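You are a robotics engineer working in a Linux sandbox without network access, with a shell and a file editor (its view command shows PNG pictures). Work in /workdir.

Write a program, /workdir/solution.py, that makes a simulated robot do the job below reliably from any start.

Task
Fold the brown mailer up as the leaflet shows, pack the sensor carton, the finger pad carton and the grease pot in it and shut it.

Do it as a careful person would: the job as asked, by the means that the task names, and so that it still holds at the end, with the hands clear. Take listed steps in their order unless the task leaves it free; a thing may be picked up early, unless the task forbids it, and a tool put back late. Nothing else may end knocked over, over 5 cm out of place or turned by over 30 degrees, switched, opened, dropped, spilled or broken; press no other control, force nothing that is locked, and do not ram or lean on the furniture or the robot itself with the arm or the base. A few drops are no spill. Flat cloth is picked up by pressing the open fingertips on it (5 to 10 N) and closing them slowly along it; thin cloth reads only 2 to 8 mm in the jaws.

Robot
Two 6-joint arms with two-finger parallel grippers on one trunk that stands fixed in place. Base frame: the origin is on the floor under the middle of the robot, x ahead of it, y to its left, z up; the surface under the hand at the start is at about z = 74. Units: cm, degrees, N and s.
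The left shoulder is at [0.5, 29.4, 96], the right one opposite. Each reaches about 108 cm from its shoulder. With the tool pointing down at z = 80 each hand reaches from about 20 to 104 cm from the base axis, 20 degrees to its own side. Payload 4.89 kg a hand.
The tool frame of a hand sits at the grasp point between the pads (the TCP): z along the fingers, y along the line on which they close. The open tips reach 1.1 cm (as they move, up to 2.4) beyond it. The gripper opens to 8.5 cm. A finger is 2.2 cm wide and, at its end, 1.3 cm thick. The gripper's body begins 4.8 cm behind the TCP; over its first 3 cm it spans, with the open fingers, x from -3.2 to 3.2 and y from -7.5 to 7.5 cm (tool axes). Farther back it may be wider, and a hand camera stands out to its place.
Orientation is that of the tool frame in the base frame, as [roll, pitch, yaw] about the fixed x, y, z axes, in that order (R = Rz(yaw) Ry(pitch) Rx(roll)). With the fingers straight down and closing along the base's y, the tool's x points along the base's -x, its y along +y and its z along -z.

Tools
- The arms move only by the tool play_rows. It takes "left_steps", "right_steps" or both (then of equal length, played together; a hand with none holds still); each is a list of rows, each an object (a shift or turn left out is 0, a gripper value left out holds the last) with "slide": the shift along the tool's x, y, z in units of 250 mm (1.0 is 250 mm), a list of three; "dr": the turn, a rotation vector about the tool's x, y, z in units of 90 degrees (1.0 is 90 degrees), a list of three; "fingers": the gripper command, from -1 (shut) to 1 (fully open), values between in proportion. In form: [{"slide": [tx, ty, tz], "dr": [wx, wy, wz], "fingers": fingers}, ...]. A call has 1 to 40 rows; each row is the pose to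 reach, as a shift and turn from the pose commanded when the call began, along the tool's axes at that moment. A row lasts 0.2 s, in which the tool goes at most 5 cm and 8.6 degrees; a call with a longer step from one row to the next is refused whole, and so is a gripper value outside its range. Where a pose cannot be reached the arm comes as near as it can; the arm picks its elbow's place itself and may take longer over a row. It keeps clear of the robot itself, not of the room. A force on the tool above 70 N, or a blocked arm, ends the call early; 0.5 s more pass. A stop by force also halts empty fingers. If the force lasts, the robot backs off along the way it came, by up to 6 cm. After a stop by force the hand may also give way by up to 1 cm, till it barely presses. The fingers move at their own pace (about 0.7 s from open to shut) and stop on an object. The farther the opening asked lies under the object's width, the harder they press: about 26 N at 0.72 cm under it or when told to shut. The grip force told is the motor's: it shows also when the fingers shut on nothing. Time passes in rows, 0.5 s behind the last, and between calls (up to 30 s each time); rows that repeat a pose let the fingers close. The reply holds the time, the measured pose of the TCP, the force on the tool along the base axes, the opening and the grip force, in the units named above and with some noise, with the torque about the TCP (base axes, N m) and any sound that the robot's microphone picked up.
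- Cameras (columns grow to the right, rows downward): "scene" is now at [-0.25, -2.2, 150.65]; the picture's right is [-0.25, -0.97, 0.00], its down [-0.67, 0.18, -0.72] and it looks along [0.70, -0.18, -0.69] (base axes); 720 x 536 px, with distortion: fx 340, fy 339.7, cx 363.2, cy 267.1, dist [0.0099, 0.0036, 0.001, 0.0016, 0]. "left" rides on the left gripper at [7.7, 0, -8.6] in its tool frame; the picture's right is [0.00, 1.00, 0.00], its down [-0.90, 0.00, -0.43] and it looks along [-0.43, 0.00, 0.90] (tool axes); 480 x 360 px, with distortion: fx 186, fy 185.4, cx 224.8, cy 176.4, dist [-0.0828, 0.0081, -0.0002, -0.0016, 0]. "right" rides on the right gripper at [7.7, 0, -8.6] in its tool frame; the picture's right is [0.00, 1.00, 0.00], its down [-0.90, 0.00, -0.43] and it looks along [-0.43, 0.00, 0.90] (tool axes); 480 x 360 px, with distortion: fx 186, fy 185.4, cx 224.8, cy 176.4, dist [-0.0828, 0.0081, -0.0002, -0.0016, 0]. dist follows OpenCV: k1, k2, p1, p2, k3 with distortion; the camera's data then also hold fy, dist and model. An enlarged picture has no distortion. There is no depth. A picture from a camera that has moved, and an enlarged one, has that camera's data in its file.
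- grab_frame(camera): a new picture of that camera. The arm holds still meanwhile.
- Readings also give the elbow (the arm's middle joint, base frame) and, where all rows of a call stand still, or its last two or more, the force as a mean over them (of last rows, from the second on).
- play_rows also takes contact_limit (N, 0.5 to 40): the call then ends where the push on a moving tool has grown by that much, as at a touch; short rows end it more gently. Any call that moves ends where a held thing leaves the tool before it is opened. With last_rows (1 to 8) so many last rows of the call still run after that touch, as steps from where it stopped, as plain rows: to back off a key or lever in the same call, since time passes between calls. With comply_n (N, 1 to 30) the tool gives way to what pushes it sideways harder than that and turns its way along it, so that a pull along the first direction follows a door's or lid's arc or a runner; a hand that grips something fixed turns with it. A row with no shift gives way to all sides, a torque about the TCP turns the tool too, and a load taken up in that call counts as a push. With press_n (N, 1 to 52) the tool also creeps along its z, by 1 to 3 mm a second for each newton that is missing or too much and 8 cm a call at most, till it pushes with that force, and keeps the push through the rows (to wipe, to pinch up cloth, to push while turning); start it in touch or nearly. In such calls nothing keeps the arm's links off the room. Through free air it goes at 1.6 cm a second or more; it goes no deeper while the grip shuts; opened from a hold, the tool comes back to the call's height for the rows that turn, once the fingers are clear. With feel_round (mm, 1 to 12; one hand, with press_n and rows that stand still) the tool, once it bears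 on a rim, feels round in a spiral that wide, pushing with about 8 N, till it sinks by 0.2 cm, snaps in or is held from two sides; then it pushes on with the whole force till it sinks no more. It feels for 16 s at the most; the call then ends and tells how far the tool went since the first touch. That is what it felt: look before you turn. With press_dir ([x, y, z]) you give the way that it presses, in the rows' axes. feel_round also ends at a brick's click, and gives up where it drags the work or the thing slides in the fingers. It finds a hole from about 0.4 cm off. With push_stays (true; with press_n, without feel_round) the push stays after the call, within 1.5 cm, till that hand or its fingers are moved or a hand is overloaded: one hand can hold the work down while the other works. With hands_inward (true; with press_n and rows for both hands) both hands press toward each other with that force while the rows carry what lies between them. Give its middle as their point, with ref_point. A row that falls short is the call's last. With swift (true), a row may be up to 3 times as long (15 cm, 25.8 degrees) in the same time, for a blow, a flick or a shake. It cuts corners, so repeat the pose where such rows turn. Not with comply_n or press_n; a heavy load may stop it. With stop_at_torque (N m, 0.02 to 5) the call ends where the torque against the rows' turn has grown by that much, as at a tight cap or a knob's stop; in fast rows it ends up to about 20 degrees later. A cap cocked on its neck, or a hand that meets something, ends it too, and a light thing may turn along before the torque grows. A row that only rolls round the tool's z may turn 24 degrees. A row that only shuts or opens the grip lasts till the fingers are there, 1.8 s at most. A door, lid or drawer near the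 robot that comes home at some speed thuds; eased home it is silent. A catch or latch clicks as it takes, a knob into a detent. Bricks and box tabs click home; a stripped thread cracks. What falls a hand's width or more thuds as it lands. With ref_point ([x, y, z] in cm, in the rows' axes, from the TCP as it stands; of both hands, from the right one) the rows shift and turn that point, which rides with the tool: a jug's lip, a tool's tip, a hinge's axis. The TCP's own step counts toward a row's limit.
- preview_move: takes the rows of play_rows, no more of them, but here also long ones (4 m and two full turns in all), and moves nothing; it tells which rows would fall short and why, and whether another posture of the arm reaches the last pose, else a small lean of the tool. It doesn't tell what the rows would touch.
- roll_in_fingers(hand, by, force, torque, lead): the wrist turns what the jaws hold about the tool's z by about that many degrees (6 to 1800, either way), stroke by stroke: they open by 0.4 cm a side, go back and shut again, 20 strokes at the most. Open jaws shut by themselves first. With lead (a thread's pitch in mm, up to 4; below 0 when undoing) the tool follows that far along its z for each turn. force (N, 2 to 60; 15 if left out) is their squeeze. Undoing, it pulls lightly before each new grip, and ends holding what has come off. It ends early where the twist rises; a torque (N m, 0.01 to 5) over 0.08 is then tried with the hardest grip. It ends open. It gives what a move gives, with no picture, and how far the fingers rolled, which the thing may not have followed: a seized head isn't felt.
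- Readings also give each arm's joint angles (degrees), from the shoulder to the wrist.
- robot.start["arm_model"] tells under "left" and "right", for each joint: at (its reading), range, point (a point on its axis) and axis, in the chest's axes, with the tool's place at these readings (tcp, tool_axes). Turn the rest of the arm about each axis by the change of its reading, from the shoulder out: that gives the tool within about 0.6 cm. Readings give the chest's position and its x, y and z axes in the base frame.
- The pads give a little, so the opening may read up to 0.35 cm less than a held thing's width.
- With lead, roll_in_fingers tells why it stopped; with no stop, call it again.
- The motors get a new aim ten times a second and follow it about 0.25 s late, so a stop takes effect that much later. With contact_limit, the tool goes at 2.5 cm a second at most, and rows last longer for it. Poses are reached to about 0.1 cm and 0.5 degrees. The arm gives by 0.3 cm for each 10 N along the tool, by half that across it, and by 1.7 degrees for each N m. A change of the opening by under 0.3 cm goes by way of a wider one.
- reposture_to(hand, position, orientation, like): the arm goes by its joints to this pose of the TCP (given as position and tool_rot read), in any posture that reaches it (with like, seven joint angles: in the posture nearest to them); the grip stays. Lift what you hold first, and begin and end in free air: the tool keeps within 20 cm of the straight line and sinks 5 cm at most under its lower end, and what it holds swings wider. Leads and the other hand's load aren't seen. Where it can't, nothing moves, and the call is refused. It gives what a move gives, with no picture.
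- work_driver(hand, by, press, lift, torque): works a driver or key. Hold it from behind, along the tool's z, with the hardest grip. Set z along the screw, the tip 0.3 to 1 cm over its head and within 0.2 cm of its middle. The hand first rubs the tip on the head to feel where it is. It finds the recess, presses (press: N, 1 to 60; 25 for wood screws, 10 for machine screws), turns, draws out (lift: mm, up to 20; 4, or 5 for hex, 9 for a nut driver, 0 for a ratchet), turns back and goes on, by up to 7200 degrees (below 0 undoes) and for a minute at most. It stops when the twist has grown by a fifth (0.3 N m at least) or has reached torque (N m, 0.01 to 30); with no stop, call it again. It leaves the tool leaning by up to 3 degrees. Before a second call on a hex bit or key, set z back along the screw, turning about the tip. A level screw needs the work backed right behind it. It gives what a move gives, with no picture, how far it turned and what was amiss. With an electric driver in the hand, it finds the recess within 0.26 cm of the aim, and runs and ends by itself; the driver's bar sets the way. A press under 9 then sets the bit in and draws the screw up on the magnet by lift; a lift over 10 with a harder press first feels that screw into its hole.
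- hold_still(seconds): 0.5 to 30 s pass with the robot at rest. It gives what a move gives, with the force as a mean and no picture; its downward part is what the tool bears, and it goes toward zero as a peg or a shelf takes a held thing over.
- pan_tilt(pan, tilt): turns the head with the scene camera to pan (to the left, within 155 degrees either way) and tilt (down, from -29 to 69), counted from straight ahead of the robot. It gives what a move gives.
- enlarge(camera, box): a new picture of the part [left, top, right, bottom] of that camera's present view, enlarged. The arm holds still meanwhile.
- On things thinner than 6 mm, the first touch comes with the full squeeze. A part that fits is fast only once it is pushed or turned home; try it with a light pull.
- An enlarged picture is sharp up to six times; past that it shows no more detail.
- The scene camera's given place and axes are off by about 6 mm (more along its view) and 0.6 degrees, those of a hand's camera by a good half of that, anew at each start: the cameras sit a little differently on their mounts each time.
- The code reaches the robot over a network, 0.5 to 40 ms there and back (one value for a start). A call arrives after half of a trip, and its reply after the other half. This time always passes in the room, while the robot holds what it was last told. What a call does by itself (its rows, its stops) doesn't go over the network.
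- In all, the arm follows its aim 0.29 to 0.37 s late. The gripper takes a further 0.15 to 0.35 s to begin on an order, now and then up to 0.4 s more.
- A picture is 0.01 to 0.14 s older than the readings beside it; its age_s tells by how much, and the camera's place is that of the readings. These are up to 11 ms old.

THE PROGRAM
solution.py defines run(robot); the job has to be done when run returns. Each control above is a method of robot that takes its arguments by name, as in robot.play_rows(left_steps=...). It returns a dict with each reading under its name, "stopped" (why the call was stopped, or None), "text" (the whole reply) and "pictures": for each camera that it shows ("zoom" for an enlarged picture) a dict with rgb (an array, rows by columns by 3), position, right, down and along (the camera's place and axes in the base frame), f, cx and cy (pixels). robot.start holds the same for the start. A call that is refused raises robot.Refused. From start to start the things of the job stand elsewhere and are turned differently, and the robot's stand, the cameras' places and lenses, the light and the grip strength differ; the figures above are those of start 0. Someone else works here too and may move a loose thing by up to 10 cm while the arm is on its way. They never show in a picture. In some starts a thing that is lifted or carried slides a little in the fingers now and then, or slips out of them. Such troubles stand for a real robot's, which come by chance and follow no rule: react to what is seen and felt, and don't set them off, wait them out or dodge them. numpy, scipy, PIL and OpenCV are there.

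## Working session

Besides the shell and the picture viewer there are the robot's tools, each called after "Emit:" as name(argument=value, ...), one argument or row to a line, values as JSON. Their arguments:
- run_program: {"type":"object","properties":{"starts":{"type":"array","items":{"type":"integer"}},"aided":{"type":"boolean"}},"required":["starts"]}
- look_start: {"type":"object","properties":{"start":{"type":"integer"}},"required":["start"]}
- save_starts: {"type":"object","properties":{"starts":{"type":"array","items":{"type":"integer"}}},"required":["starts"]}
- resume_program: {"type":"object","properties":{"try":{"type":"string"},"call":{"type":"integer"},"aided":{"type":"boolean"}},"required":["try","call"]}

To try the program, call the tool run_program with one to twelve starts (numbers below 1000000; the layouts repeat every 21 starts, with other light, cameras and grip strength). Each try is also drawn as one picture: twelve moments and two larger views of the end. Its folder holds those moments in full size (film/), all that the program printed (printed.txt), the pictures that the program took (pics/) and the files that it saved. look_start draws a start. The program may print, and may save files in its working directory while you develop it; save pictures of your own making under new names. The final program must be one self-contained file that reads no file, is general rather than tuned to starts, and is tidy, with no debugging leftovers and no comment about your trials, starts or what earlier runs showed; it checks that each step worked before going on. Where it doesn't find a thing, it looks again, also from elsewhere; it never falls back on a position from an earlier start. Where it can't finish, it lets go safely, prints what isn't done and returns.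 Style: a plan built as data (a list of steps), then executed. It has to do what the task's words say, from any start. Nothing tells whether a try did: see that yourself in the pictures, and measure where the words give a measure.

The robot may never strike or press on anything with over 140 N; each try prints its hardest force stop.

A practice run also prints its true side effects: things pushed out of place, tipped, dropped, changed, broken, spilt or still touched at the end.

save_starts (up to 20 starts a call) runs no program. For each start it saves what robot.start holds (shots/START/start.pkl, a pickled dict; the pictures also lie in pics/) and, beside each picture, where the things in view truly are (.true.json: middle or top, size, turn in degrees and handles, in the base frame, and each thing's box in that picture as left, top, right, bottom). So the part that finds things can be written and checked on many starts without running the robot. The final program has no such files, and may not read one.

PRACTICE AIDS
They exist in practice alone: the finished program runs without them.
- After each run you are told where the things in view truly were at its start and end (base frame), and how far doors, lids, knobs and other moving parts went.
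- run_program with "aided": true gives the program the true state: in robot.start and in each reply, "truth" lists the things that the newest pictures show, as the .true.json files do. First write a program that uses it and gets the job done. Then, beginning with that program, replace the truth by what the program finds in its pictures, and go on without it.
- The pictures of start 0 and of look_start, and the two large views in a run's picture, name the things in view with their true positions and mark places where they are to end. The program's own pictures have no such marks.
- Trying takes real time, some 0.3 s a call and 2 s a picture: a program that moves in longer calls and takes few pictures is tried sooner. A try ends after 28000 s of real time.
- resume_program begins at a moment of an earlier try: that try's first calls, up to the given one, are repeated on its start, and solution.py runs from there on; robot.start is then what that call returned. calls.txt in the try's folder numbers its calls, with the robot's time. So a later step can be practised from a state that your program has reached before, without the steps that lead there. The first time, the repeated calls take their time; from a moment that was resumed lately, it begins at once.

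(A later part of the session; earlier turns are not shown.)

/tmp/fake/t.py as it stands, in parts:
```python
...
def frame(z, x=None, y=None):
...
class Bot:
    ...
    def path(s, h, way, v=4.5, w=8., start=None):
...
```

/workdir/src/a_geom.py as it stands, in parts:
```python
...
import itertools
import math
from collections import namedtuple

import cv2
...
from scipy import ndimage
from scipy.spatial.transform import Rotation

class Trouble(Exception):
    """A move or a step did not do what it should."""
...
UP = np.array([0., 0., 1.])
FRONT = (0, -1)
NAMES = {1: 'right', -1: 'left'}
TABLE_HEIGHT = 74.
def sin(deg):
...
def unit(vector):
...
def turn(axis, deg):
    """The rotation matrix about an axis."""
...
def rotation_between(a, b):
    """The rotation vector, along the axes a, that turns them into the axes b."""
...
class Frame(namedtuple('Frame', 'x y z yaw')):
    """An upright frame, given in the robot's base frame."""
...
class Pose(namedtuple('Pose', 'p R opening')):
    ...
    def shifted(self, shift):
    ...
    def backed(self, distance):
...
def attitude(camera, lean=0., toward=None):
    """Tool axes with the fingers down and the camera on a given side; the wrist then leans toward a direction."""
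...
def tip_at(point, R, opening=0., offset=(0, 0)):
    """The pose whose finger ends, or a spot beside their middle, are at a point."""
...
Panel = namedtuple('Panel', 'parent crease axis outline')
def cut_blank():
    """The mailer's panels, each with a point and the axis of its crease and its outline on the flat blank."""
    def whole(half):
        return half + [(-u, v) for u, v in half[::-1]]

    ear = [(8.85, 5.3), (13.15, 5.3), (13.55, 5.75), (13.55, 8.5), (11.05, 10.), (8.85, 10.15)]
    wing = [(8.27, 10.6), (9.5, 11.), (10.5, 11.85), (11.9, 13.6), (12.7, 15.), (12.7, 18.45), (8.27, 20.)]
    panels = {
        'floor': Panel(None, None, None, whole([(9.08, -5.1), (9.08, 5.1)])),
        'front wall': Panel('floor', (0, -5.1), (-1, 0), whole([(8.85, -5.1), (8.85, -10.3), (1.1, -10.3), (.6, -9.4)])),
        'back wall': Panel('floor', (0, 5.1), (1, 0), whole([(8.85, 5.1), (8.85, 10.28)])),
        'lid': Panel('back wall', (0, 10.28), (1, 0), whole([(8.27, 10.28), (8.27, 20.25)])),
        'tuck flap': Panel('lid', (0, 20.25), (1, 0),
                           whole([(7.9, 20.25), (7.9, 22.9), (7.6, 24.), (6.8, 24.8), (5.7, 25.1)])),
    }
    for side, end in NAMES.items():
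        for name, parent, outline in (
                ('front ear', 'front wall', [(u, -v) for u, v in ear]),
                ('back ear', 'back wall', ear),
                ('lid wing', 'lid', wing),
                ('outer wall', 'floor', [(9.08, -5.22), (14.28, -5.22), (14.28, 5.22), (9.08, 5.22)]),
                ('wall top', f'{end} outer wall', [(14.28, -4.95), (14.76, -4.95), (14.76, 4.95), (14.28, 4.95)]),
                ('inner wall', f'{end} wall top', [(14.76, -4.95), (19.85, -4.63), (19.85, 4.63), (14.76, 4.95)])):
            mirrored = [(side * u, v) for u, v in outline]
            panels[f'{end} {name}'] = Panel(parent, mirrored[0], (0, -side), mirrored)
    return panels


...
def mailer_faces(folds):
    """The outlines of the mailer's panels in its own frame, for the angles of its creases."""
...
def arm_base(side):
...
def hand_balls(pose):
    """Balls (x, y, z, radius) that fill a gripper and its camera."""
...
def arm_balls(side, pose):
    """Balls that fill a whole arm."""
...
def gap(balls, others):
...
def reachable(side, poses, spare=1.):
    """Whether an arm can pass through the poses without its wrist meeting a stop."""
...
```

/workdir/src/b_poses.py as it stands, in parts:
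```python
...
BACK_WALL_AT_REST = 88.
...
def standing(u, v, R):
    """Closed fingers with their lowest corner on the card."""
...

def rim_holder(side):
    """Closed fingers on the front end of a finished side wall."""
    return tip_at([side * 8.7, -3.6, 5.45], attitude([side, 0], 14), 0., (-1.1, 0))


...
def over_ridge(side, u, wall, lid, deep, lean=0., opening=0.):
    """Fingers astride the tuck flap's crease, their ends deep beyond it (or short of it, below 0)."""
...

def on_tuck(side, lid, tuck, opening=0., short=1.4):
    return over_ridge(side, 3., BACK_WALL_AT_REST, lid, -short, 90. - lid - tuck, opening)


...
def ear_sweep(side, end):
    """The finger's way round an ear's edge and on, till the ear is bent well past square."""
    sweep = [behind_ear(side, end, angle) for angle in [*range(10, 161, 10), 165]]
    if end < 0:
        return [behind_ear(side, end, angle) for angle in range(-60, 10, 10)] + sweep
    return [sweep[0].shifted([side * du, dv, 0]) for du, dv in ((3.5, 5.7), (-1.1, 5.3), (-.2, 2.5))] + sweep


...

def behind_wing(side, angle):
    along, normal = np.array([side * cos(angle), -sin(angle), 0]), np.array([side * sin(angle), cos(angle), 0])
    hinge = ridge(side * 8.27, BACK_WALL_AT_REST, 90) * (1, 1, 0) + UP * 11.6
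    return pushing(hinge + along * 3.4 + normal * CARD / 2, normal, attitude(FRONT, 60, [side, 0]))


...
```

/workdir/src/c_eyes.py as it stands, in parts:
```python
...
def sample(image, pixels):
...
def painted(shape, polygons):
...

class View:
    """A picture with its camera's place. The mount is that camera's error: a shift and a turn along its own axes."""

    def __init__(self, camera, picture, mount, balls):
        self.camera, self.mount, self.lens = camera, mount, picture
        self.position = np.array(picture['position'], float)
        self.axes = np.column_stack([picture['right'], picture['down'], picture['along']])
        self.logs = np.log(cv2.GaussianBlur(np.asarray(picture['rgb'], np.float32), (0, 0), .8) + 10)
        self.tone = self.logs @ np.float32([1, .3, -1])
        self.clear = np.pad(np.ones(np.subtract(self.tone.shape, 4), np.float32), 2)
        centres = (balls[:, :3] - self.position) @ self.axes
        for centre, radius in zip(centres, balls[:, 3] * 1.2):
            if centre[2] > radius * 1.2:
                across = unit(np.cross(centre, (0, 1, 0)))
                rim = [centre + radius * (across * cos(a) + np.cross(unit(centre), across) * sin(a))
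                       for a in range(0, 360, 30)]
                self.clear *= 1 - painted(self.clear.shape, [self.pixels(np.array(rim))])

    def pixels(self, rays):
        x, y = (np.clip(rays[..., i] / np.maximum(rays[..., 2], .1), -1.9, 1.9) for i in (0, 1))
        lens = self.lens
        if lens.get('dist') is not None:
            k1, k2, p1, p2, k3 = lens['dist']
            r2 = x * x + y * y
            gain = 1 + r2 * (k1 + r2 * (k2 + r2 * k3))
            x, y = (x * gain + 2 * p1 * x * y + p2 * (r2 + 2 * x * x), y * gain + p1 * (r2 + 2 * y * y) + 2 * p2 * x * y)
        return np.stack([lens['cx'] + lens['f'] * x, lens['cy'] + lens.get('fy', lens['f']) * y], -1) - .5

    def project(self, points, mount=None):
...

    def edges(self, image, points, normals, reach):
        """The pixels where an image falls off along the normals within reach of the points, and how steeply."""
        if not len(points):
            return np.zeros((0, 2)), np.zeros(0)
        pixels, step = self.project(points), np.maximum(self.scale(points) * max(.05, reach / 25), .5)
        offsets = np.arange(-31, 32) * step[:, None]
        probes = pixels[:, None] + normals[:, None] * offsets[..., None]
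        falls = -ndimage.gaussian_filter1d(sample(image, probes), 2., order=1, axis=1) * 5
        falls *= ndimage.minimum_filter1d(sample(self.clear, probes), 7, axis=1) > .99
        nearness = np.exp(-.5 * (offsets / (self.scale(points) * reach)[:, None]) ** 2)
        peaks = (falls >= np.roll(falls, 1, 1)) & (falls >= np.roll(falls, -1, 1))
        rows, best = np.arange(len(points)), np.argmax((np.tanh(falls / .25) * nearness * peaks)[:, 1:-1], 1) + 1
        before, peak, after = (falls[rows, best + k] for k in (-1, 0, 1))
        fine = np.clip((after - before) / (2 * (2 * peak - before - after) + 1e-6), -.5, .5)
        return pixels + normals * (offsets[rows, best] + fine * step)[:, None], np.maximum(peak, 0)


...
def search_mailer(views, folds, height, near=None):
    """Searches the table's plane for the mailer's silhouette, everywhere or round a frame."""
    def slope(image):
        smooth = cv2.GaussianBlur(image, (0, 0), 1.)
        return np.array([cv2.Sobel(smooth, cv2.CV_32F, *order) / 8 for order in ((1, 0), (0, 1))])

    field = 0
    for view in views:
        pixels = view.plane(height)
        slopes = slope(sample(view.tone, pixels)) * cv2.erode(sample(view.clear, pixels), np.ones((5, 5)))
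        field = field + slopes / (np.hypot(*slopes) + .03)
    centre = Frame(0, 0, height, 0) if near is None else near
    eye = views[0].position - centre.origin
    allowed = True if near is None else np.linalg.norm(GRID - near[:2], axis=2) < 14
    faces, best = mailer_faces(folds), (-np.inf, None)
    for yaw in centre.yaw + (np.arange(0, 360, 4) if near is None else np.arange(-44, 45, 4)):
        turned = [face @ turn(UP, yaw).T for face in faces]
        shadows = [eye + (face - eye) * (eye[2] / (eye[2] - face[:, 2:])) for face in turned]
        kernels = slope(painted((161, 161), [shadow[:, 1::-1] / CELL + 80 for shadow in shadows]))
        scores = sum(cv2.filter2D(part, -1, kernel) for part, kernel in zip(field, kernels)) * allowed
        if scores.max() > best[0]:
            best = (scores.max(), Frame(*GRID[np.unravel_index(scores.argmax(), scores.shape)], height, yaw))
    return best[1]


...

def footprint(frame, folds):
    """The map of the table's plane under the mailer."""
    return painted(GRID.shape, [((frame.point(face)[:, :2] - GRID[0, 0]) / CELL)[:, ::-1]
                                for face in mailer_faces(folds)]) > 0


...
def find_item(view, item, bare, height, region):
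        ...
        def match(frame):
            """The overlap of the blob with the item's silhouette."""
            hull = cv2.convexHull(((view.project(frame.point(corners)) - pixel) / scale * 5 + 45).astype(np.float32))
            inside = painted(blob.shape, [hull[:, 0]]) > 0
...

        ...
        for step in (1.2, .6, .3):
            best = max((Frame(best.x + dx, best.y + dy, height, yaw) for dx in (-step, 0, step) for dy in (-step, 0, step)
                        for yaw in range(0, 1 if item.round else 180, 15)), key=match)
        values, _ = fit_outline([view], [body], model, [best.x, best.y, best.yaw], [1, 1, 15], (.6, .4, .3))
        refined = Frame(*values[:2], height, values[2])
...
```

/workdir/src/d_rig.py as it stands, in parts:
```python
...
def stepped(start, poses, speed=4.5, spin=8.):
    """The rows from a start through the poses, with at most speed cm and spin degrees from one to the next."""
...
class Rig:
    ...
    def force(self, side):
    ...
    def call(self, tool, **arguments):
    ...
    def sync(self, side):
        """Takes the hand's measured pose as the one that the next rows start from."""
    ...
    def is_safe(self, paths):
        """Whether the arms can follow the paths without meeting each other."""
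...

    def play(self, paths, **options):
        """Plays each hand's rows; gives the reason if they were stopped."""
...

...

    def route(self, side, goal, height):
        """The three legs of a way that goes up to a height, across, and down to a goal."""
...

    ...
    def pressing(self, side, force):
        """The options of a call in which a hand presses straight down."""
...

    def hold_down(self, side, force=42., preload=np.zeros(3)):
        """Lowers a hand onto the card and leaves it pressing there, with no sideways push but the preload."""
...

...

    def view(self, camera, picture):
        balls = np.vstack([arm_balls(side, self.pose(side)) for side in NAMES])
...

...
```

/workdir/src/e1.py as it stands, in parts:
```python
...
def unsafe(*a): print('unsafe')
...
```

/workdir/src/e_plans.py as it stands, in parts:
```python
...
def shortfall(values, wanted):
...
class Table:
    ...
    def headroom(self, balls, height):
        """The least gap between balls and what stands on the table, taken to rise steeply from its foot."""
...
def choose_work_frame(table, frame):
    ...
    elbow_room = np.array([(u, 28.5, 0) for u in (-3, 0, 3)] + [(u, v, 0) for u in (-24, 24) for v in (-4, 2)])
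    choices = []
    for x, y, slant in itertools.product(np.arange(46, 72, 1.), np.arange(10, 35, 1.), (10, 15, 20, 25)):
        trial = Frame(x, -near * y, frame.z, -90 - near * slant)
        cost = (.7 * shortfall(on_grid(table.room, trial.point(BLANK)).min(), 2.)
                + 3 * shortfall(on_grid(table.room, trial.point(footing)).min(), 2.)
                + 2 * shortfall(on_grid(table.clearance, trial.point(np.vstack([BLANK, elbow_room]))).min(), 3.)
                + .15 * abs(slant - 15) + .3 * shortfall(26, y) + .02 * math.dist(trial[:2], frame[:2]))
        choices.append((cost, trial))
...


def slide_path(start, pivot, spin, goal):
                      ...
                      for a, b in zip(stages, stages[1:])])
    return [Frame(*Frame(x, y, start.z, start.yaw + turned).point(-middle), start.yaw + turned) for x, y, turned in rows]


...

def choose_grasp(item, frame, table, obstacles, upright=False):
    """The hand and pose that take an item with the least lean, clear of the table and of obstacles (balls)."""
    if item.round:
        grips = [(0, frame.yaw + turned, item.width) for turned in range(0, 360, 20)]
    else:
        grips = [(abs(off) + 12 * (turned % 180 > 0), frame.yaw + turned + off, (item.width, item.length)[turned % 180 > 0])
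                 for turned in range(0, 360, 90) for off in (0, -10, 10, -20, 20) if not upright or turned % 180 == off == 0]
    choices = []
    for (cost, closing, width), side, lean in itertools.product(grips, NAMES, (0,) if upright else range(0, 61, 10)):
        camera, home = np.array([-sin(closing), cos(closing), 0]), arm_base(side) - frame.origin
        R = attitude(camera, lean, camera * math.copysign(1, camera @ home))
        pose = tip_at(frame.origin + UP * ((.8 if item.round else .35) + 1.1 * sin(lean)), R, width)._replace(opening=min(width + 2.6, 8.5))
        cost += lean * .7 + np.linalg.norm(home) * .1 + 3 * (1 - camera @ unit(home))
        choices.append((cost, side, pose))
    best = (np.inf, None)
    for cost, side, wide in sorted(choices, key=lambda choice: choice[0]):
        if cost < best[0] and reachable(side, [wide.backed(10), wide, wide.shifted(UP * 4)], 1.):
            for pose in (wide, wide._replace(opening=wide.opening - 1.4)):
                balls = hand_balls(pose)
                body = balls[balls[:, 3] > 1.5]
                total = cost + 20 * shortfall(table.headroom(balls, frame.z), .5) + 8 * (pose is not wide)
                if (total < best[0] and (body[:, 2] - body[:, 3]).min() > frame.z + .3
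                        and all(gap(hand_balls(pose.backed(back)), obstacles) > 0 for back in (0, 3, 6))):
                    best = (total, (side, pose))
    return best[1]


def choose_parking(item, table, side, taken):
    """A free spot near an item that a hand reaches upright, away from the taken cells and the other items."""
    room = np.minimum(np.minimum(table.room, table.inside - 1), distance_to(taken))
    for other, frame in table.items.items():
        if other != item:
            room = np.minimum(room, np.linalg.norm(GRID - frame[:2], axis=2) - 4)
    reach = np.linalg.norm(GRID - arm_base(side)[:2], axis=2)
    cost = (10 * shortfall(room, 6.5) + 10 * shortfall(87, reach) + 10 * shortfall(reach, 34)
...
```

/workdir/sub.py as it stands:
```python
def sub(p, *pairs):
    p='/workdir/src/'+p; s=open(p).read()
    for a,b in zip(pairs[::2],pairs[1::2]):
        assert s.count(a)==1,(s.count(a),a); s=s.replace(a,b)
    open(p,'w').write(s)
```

```bash
cd /workdir && cp -r src src_042 && python3 - <<'EOF'
from sub import sub
# ---- geometry / poses
sub('b_poses.py',
"""[*range(10, 161, 10), 165]]""", """[*range(10, 151, 10), 159]]""",
"""def on_tuck(side, lid, tuck, opening=0., short=1.4):
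    return over_ridge(side, 3., BACK_WALL_AT_REST, lid, -short, 90. - lid - tuck, opening)
""",
"""def on_tuck(side, lid, tuck, opening=0.):
    return over_ridge(side, 3., BACK_WALL_AT_REST, lid, -1.8, 90. - lid - tuck, opening)
""",
"""def rim_holder(side):""",
"""def floor_holder(side):
    \"\"\"Closed fingers on the floor, between the ears of their own end.\"\"\"
    return standing(side * 4.7, -1.3, attitude(FRONT, 15))


def rim_holder(side):""",
"""def behind_wing(side, angle):""",
"""def round_wall(side, height, opening):
    \"\"\"Upright fingers on both faces of a finished side wall.\"\"\"
    return tip_at([side * 8.88, 1., height], attitude(FRONT), opening)


def behind_wing(side, angle):""")
# ---- eyes
sub('c_eyes.py',
"""        self.tone = self.logs @ np.float32([1, .3, -1])
""","""        self.tone = self.logs @ np.float32([1, .3, -1])
        self.slopes = slopes_of(self.logs[..., 1])
""",
"""class View:""","""def slopes_of(image):
    smooth = cv2.GaussianBlur(image, (0, 0), 1.)
    return np.array([cv2.Sobel(smooth, cv2.CV_32F, *order) / 8 for order in ((1, 0), (0, 1))])


class View:""",
"""    def slope(image):
        smooth = cv2.GaussianBlur(image, (0, 0), 1.)
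        return np.array([cv2.Sobel(smooth, cv2.CV_32F, *order) / 8 for order in ((1, 0), (0, 1))])

    field = 0
""","""    field = 0
""",
"slopes = slope(sample(view.tone","slopes = slopes_of(sample(view.tone",
"kernels = slope(painted","kernels = slopes_of(painted",
"""            x, y = (x * gain + 2 * p1 * x * y + p2 * (r2 + 2 * x * x), y * gain + p1 * (r2 + 2 * y * y) + 2 * p2 * x * y)
""","""            x, y = (x * gain + 2 * p1 * x * y + p2 * (r2 + 2 * x * x),
                    y * gain + 2 * p2 * x * y + p1 * (r2 + 2 * y * y))
""",
"""    def edges(self, image, points, normals, reach):""",
"""    def unhidden(self, points, faces):
        \"\"\"Whether each of the points lies behind none of the faces.\"\"\"
        rays, pixels, free = points - self.position, self.project(points)[None], np.ones(len(points), bool)
        for face in faces:
            normal = np.linalg.svd(face - face[0], full_matrices=False)[2][2]
            beyond = (points - face[0]) @ normal / (rays @ normal + 1e-9) * np.linalg.norm(rays, axis=1)
            free &= (beyond < .4) | (sample(painted(self.tone.shape, [self.project(face)]), pixels)[0] < .5)
        return free

    def edges(self, image, points, normals, reach):""",
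"""def footprint(frame, folds):""",
"""def crease_evidence(view, frame, folds, crease, angle):
    \"\"\"How well a view's lines bear out the panels that hang on a crease, were it at an angle; below 0 they don't.\"\"\"
    faces, swung = ([frame.point(face) for face in mailer_faces({**folds, crease: angle + more})] for more in (0, 10))
    points = np.vstack(faces)
    swing = np.linalg.norm(np.vstack(swung) - points, axis=1)
    own = (swing > .15) & (KDTree(points[swing < 1e-6]).query(points)[0] > .45)
    if not own.any():
        return 0.
    along = np.vstack([view.project(np.roll(face, -1, 0)) - view.project(np.roll(face, 1, 0)) for face in faces])[own]
    points, lengths = points[own], np.linalg.norm(along, axis=1) + 1e-6
    normals, scale = along[:, ::-1] * (1, -1) / lengths[:, None], view.scale(points)
    probes = view.project(points)[:, None] + normals[:, None] * np.outer(scale, np.linspace(-.25, .25, 5))[..., None]
    across = sum(sample(slopes, probes) * normals[:, [i]] for i, slopes in enumerate(view.slopes))
    weights = lengths / scale * (sample(view.clear, probes).min(1) > .5) * view.unhidden(points, faces)
    return weights @ (np.tanh(abs(across).max(1) * scale / .3) - .4) / math.sqrt(weights.sum() + 4)


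def footprint(frame, folds):""",
"""            best = max((Frame(best.x + dx, best.y + dy, height, yaw) for dx in (-step, 0, step) for dy in (-step, 0, step)
                        for yaw in range(0, 1 if item.round else 180, 15)), key=match)
""","""            trials = itertools.product((-step, 0, step), (-step, 0, step), range(0, 1 if item.round else 180, 15))
            best = max((Frame(best.x + dx, best.y + dy, height, yaw) for dx, dy, yaw in trials), key=match)
""")
sub('a_geom.py',
"from scipy.spatial.transform import Rotation","from scipy.spatial import KDTree\nfrom scipy.spatial.transform import Rotation",
"import math\n","import math\nimport re\n",
"""        'front wall': Panel('floor', (0, -5.1), (-1, 0), whole([(8.85, -5.1), (8.85, -10.3), (1.1, -10.3), (.6, -9.4)])),
""","""        'front wall': Panel('floor', (0, -5.1), (-1, 0),
                            whole([(8.85, -5.1), (8.85, -10.3), (1.1, -10.3), (.6, -9.4)])),
""",
"NAMES = {1: 'right', -1: 'left'}","RIGHT, LEFT = 1, -1\nNAMES = {RIGHT: 'right', LEFT: 'left'}")
# ---- rig
s=open('src/d_rig.py').read()
a=s.index("    def play(self"); b=s.index("    def route(self")
s=s[:a]+'''    def row(self, side, pose, with_fingers):
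        aim = self.aims[side]
        row = {'slide': ((pose.p - aim.p) @ aim.R / 25).tolist(), 'dr': (rotation_between(aim.R, pose.R) / 90).tolist()}
        return dict(row, fingers=float(np.clip(pose.opening / 4.25 - 1, -1, 1))) if with_fingers else row

    def play(self, paths, carrying=False, **options):
        """Plays each hand's rows; gives the reason if they were stopped.

        Card that slides between the fingers stops a call as a lost load does, so only a carry ends for that.
        """
        if not self.is_safe(paths):
            unsafe(self, paths)  #D
            raise Trouble('the arms cannot take that way')
        resumed = 0
        while any(paths.values()):
            length = min(max(map(len, paths.values())), 40)
            batch = {side: (path + [(path or [self.aims[side]])[-1]] * length)[:length] for side, path in paths.items()}
            steps = {f'{NAMES[side]}_steps': [self.row(side, pose, not options) for pose in rows]
                     for side, rows in batch.items()}
            stopped = self.call('play_rows', **steps, **options)['stopped']
            for side, rows in batch.items():
                self.aims[side] = rows[-1]
                if stopped or 'press_n' in options:
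                    self.sync(side)
            slid = re.search(r'row (\\d+).*left the tool', stopped or '')
            if stopped and (carrying or not slid or resumed > 5):
                return stopped
            paths = {side: path[int(slid[1]) - 1 if slid else length:] for side, path in paths.items()}
            if slid:
                paths = {side: stepped(self.aims[side], path[:1], 1.5) + path[1:] for side, path in paths.items()}
                resumed += 1
        return None

    def move(self, side, poses, speed=4.5, spin=8., hold=0, **options):
        rows = stepped(self.aims[side], poses, speed, spin)
        return self.play({side: rows + rows[-1:] * hold}, **options)

'''+s[b:]
a=s.index("    def hold_down(self"); b=s.index("    def view(self")
s=s[:a]+'''    def is_pressing(self, side):
        return self.force(side)[2] > 8

    def is_gripping(self, side):
        return self.reading[f'{NAMES[side]}_finger_force'] > 3 and self.pose(side).opening > .1

    def press(self, side, force, preload):
        """Leaves a hand that touches the card pressing on it, with no sideways push but the preload."""
        options = dict(self.pressing(side, force), push_stays=True)
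        inward = unit((arm_base(side) - self.aims[side].p) * (1, 1, 0))
        self.move(side, [self.aims[side].shifted(inward * .2 * (not self.is_pressing(side)))], .06, hold=4, **options)
        sideways = (self.force(side) - preload) * (1, 1, 0)
        if np.linalg.norm(sideways) > 3:
            self.move(side, [self.aims[side].shifted(sideways / 40)], .06, hold=2, **options)
        if self.force(side)[2] < force / 2:
            raise Trouble('the hand does not hold the mailer down')

    def let_go(self, side):
        """Lifts a hand that presses on something."""
        self.move(side, [self.aims[side].shifted(UP * 3.6)], .6, hold=2)
        self.sync(side)

'''+s[b:]
open('src/d_rig.py','w').write(s)
# ---- plans
sub('e_plans.py',
"""        trial = Frame(x, -near * y, frame.z, -90 - near * slant)
""","""        trial = Frame(x, -near * y, frame.z, -90 - near * slant)
        cramped = shortfall(np.linalg.norm((trial.point(nearest) - arm_base(near))[:, :2], axis=1).min(), 40.)
""",
"+ .15 * abs(slant - 15) + .3 * shortfall(26, y)","+ .6 * cramped + .15 * abs(slant - 15) + .3 * shortfall(26, y)",
"""    choices = []
    for x, y, slant in""","""    nearest = np.array([(2.6 * near, -11, 0), (20 * near, -2.5, 0)])
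    choices = []
    for x, y, slant in""",
"""    return [Frame(*Frame(x, y, start.z, start.yaw + turned).point(-middle), start.yaw + turned) for x, y, turned in rows]
""","""    middles = [Frame(x, y, start.z, start.yaw + turned) for x, y, turned in rows]
    return [Frame(*each.point(-middle), each.yaw) for each in middles]
""")
s=open('src/e_plans.py').read()
a=s.index("def choose_grasp("); b=s.index("def choose_parking(")
s=s[:a]+'''def choose_grasp(item, frame, table, obstacles, upright=False):
    """The hand and pose that take an item with the least lean, clear of the table and of obstacles (balls).

    An upright grasp is square to the item's width, as packing needs it.
    """
    if item.round:
        grips = [(0, turned, item.width, 0) for turned in range(0, 360, 20)]
    elif upright:
        grips = [(0, turned, item.width, 0) for turned in (0, 180)]
    else:
        grips = [(abs(askew) + 12 * (width > item.width) + 20 * short, turned + askew, width, short)
                 for turned, width in zip(range(0, 360, 90), [item.width, item.length] * 2)
                 for askew in (0, -10, 10, -20, 20) for short in (0, (item.width + item.length - width) / 2 - .8)]
    choices = []
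    for (cost, turned, width, short), side, lean in itertools.product(grips, NAMES, range(0, 1 if upright else 61, 10)):
        camera, inward = frame.axes @ turn(UP, turned)[:, 1], arm_base(side) - frame.origin
        toward = camera * math.copysign(1, camera @ inward)
        point = frame.origin + toward * short + UP * ((.8 if item.round else .35) + 1.1 * sin(lean))
        pose = tip_at(point, attitude(camera, lean, toward), width)._replace(opening=min(width + 2.6, 8.5))
        choices.append((cost + lean * .7 + np.linalg.norm(inward) * .1 + 3 * (1 - camera @ unit(inward)), side, pose))
    best = (np.inf, None)
    for cost, side, wide in sorted(choices, key=lambda choice: choice[0]):
        if cost < best[0] and reachable(side, [wide.backed(10), wide, wide.shifted(UP * 4)], 1. if upright else .4):
            for pose in (wide, wide._replace(opening=wide.opening - 1.4)):
                balls = hand_balls(pose)
                body = balls[balls[:, 3] > 1.5]
                total = cost + 20 * shortfall(table.headroom(balls, frame.z), .5) + 8 * (pose is not wide)
                if (total < best[0] and (body[:, 2] - body[:, 3]).min() > frame.z + .3
                        and all(gap(arm_balls(side, pose.backed(back)), obstacles) > 0 for back in (0, 3, 6, 10))):
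                    best = (total, (side, pose))
    return best[1]


'''+s[b:]
open('src/e_plans.py','w').write(s)
EOF
./ot t4.py
```

```text
 0 G 57 -30 -105 room 0.9 n22 h1 clr 1.8 over -0.2 | -1 l20 m0 sp4 r3 | 1 l30 m0 sp3 r29 | 1 l0 m-30 sp43 r21
 1 G 64 -26 -110 room -3.0 n10 h1 clr 2.3 over -3.0 | 1 l30 m0 sp3 r31 | 1 l30 m0 sp2 r-1 | 1 l0 m10 sp40 r22
 2 G 54 25 -75 room 4.9 n17 h-1 clr 3.0 over 1.8 | -1 l0 m-0 sp40 r43 | -1 l10 m0 sp31 r-40 | -1 l0 m10 sp43 r-25
 3 G 64 -16 -105 room -0.3 n24 h1 clr 1.0 over -1.1 | -1 l0 m0 sp6 r-78 | -1 l10 m0 sp3 r-23 | 1 l0 m20 sp47 r23
 4 G 63 -21 -105 room 2.1 n17 h1 clr 2.3 over -0.5 | -1 l0 m0 sp3 r8 | -1 l40 m0 sp1 r-34 | 1 l0 m30 sp29 r17
 5 G 62 -10 -105 room -0.3 n7 h1 clr 2.1 over -0.3 | -1 l0 m0 sp11 r-95 | -1 l10 m0 sp3 r-7 | 1 l0 m-20 sp41 r23
 6 G 65 -12 -110 room -0.9 n12 h1 clr 1.9 over -3.0 | -1 l10 m0 sp4 r8 | -1 l30 m0 sp1 r9 | 1 l0 m30 sp45 r19
 7 G 59 -23 -105 room 1.8 n19 h1 clr 2.1 over -4.0 | -1 l0 m0 sp7 r58 | -1 l40 m0 sp2 r5 | 1 l0 m-10 sp50 r10
 8 G 63 -11 -105 room 0.7 n6 h1 clr 2.8 over 0.7 | 1 l10 m0 sp1 r57 | -1 l10 m0 sp4 r-3 | 1 l0 m-20 sp47 r24
 9 G 64 -17 -105 room 0.7 n18 h1 clr 1.1 over -2.3 | -1 l0 m0 sp8 r50 | -1 l20 m0 sp2 r64 | 1 l0 m40 sp40 r10
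10 G 59 -22 -105 room 1.1 n6 h1 clr 2.4 over 1.1 | 1 l20 m0 sp3 r-8 | -1 l0 m0 sp8 r80 | 1 l0 m30 sp29 r19
11 G 49 26 -75 room -0.0 n29 h-1 clr -1.2 over -1.3 | -1 l0 m0 sp32 r38 | -1 l0 m0 sp42 r40 | -1 l0 m-10 sp36 r-8
12 G 61 26 -75 room 2.6 n8 h-1 clr 6.6 over 1.3 | -1 l0 m0 sp35 r2 | -1 l0 m0 sp12 r3 | -1 l0 m20 sp20 r-2
13 G 61 -21 -105 room 1.8 n24 h1 clr 1.6 over -0.6 | -1 l0 m0 sp7 r17 | -1 l10 m-0 sp2 r-26 | 1 l0 m30 sp44 r11
14 G 47 30 -70 room 1.9 n9 h-1 clr 2.8 over 0.8 | -1 l0 m0 sp31 r-51 | -1 l0 m0 sp46 r-105 | -1 l0 m-30 sp33 r-20
15 G 60 -22 -105 room 1.8 n28 h1 clr 1.5 over -4.1 | -1 l20 m0 sp3 r34 | -1 l40 m0 sp1 r18 | 1 l0 m30 sp36 r14
16 G 65 -12 -110 room -1.2 n29 h-1 clr 0.9 over -1.2 | -1 l30 m-0 sp1 r-24 | -1 l0 m0 sp5 r-24 | 1 l0 m0 sp36 r23
17 G 52 27 -80 room 1.8 n20 h-1 clr 2.3 over -0.1 | -1 l0 m0 sp36 r-74 | -1 l0 m0 sp30 r7 | -1 l0 m30 sp55 r-21
18 G 65 -21 -105 room -0.7 n20 h1 clr 2.1 over -3.1 | -1 l0 m-0 sp2 r62 | -1 l30 m0 sp2 r-17 | 1 l0 m-20 sp29 r11
19 G 63 -20 -105 room 2.6 n16 h1 clr 1.5 over 1.1 | 1 l0 m0 sp3 r49 | -1 l20 m0 sp1 r-22 | 1 l0 m-10 sp47 r23
20 G 58 -22 -105 room 0.7 n12 h1 clr 1.8 over 0.7 | -1 l0 m0 sp2 r39 | -1 l10 m0 sp1 r-65 | 1 l0 m10 sp36 r8
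1.6566596031188965 0.6059989929199219
```

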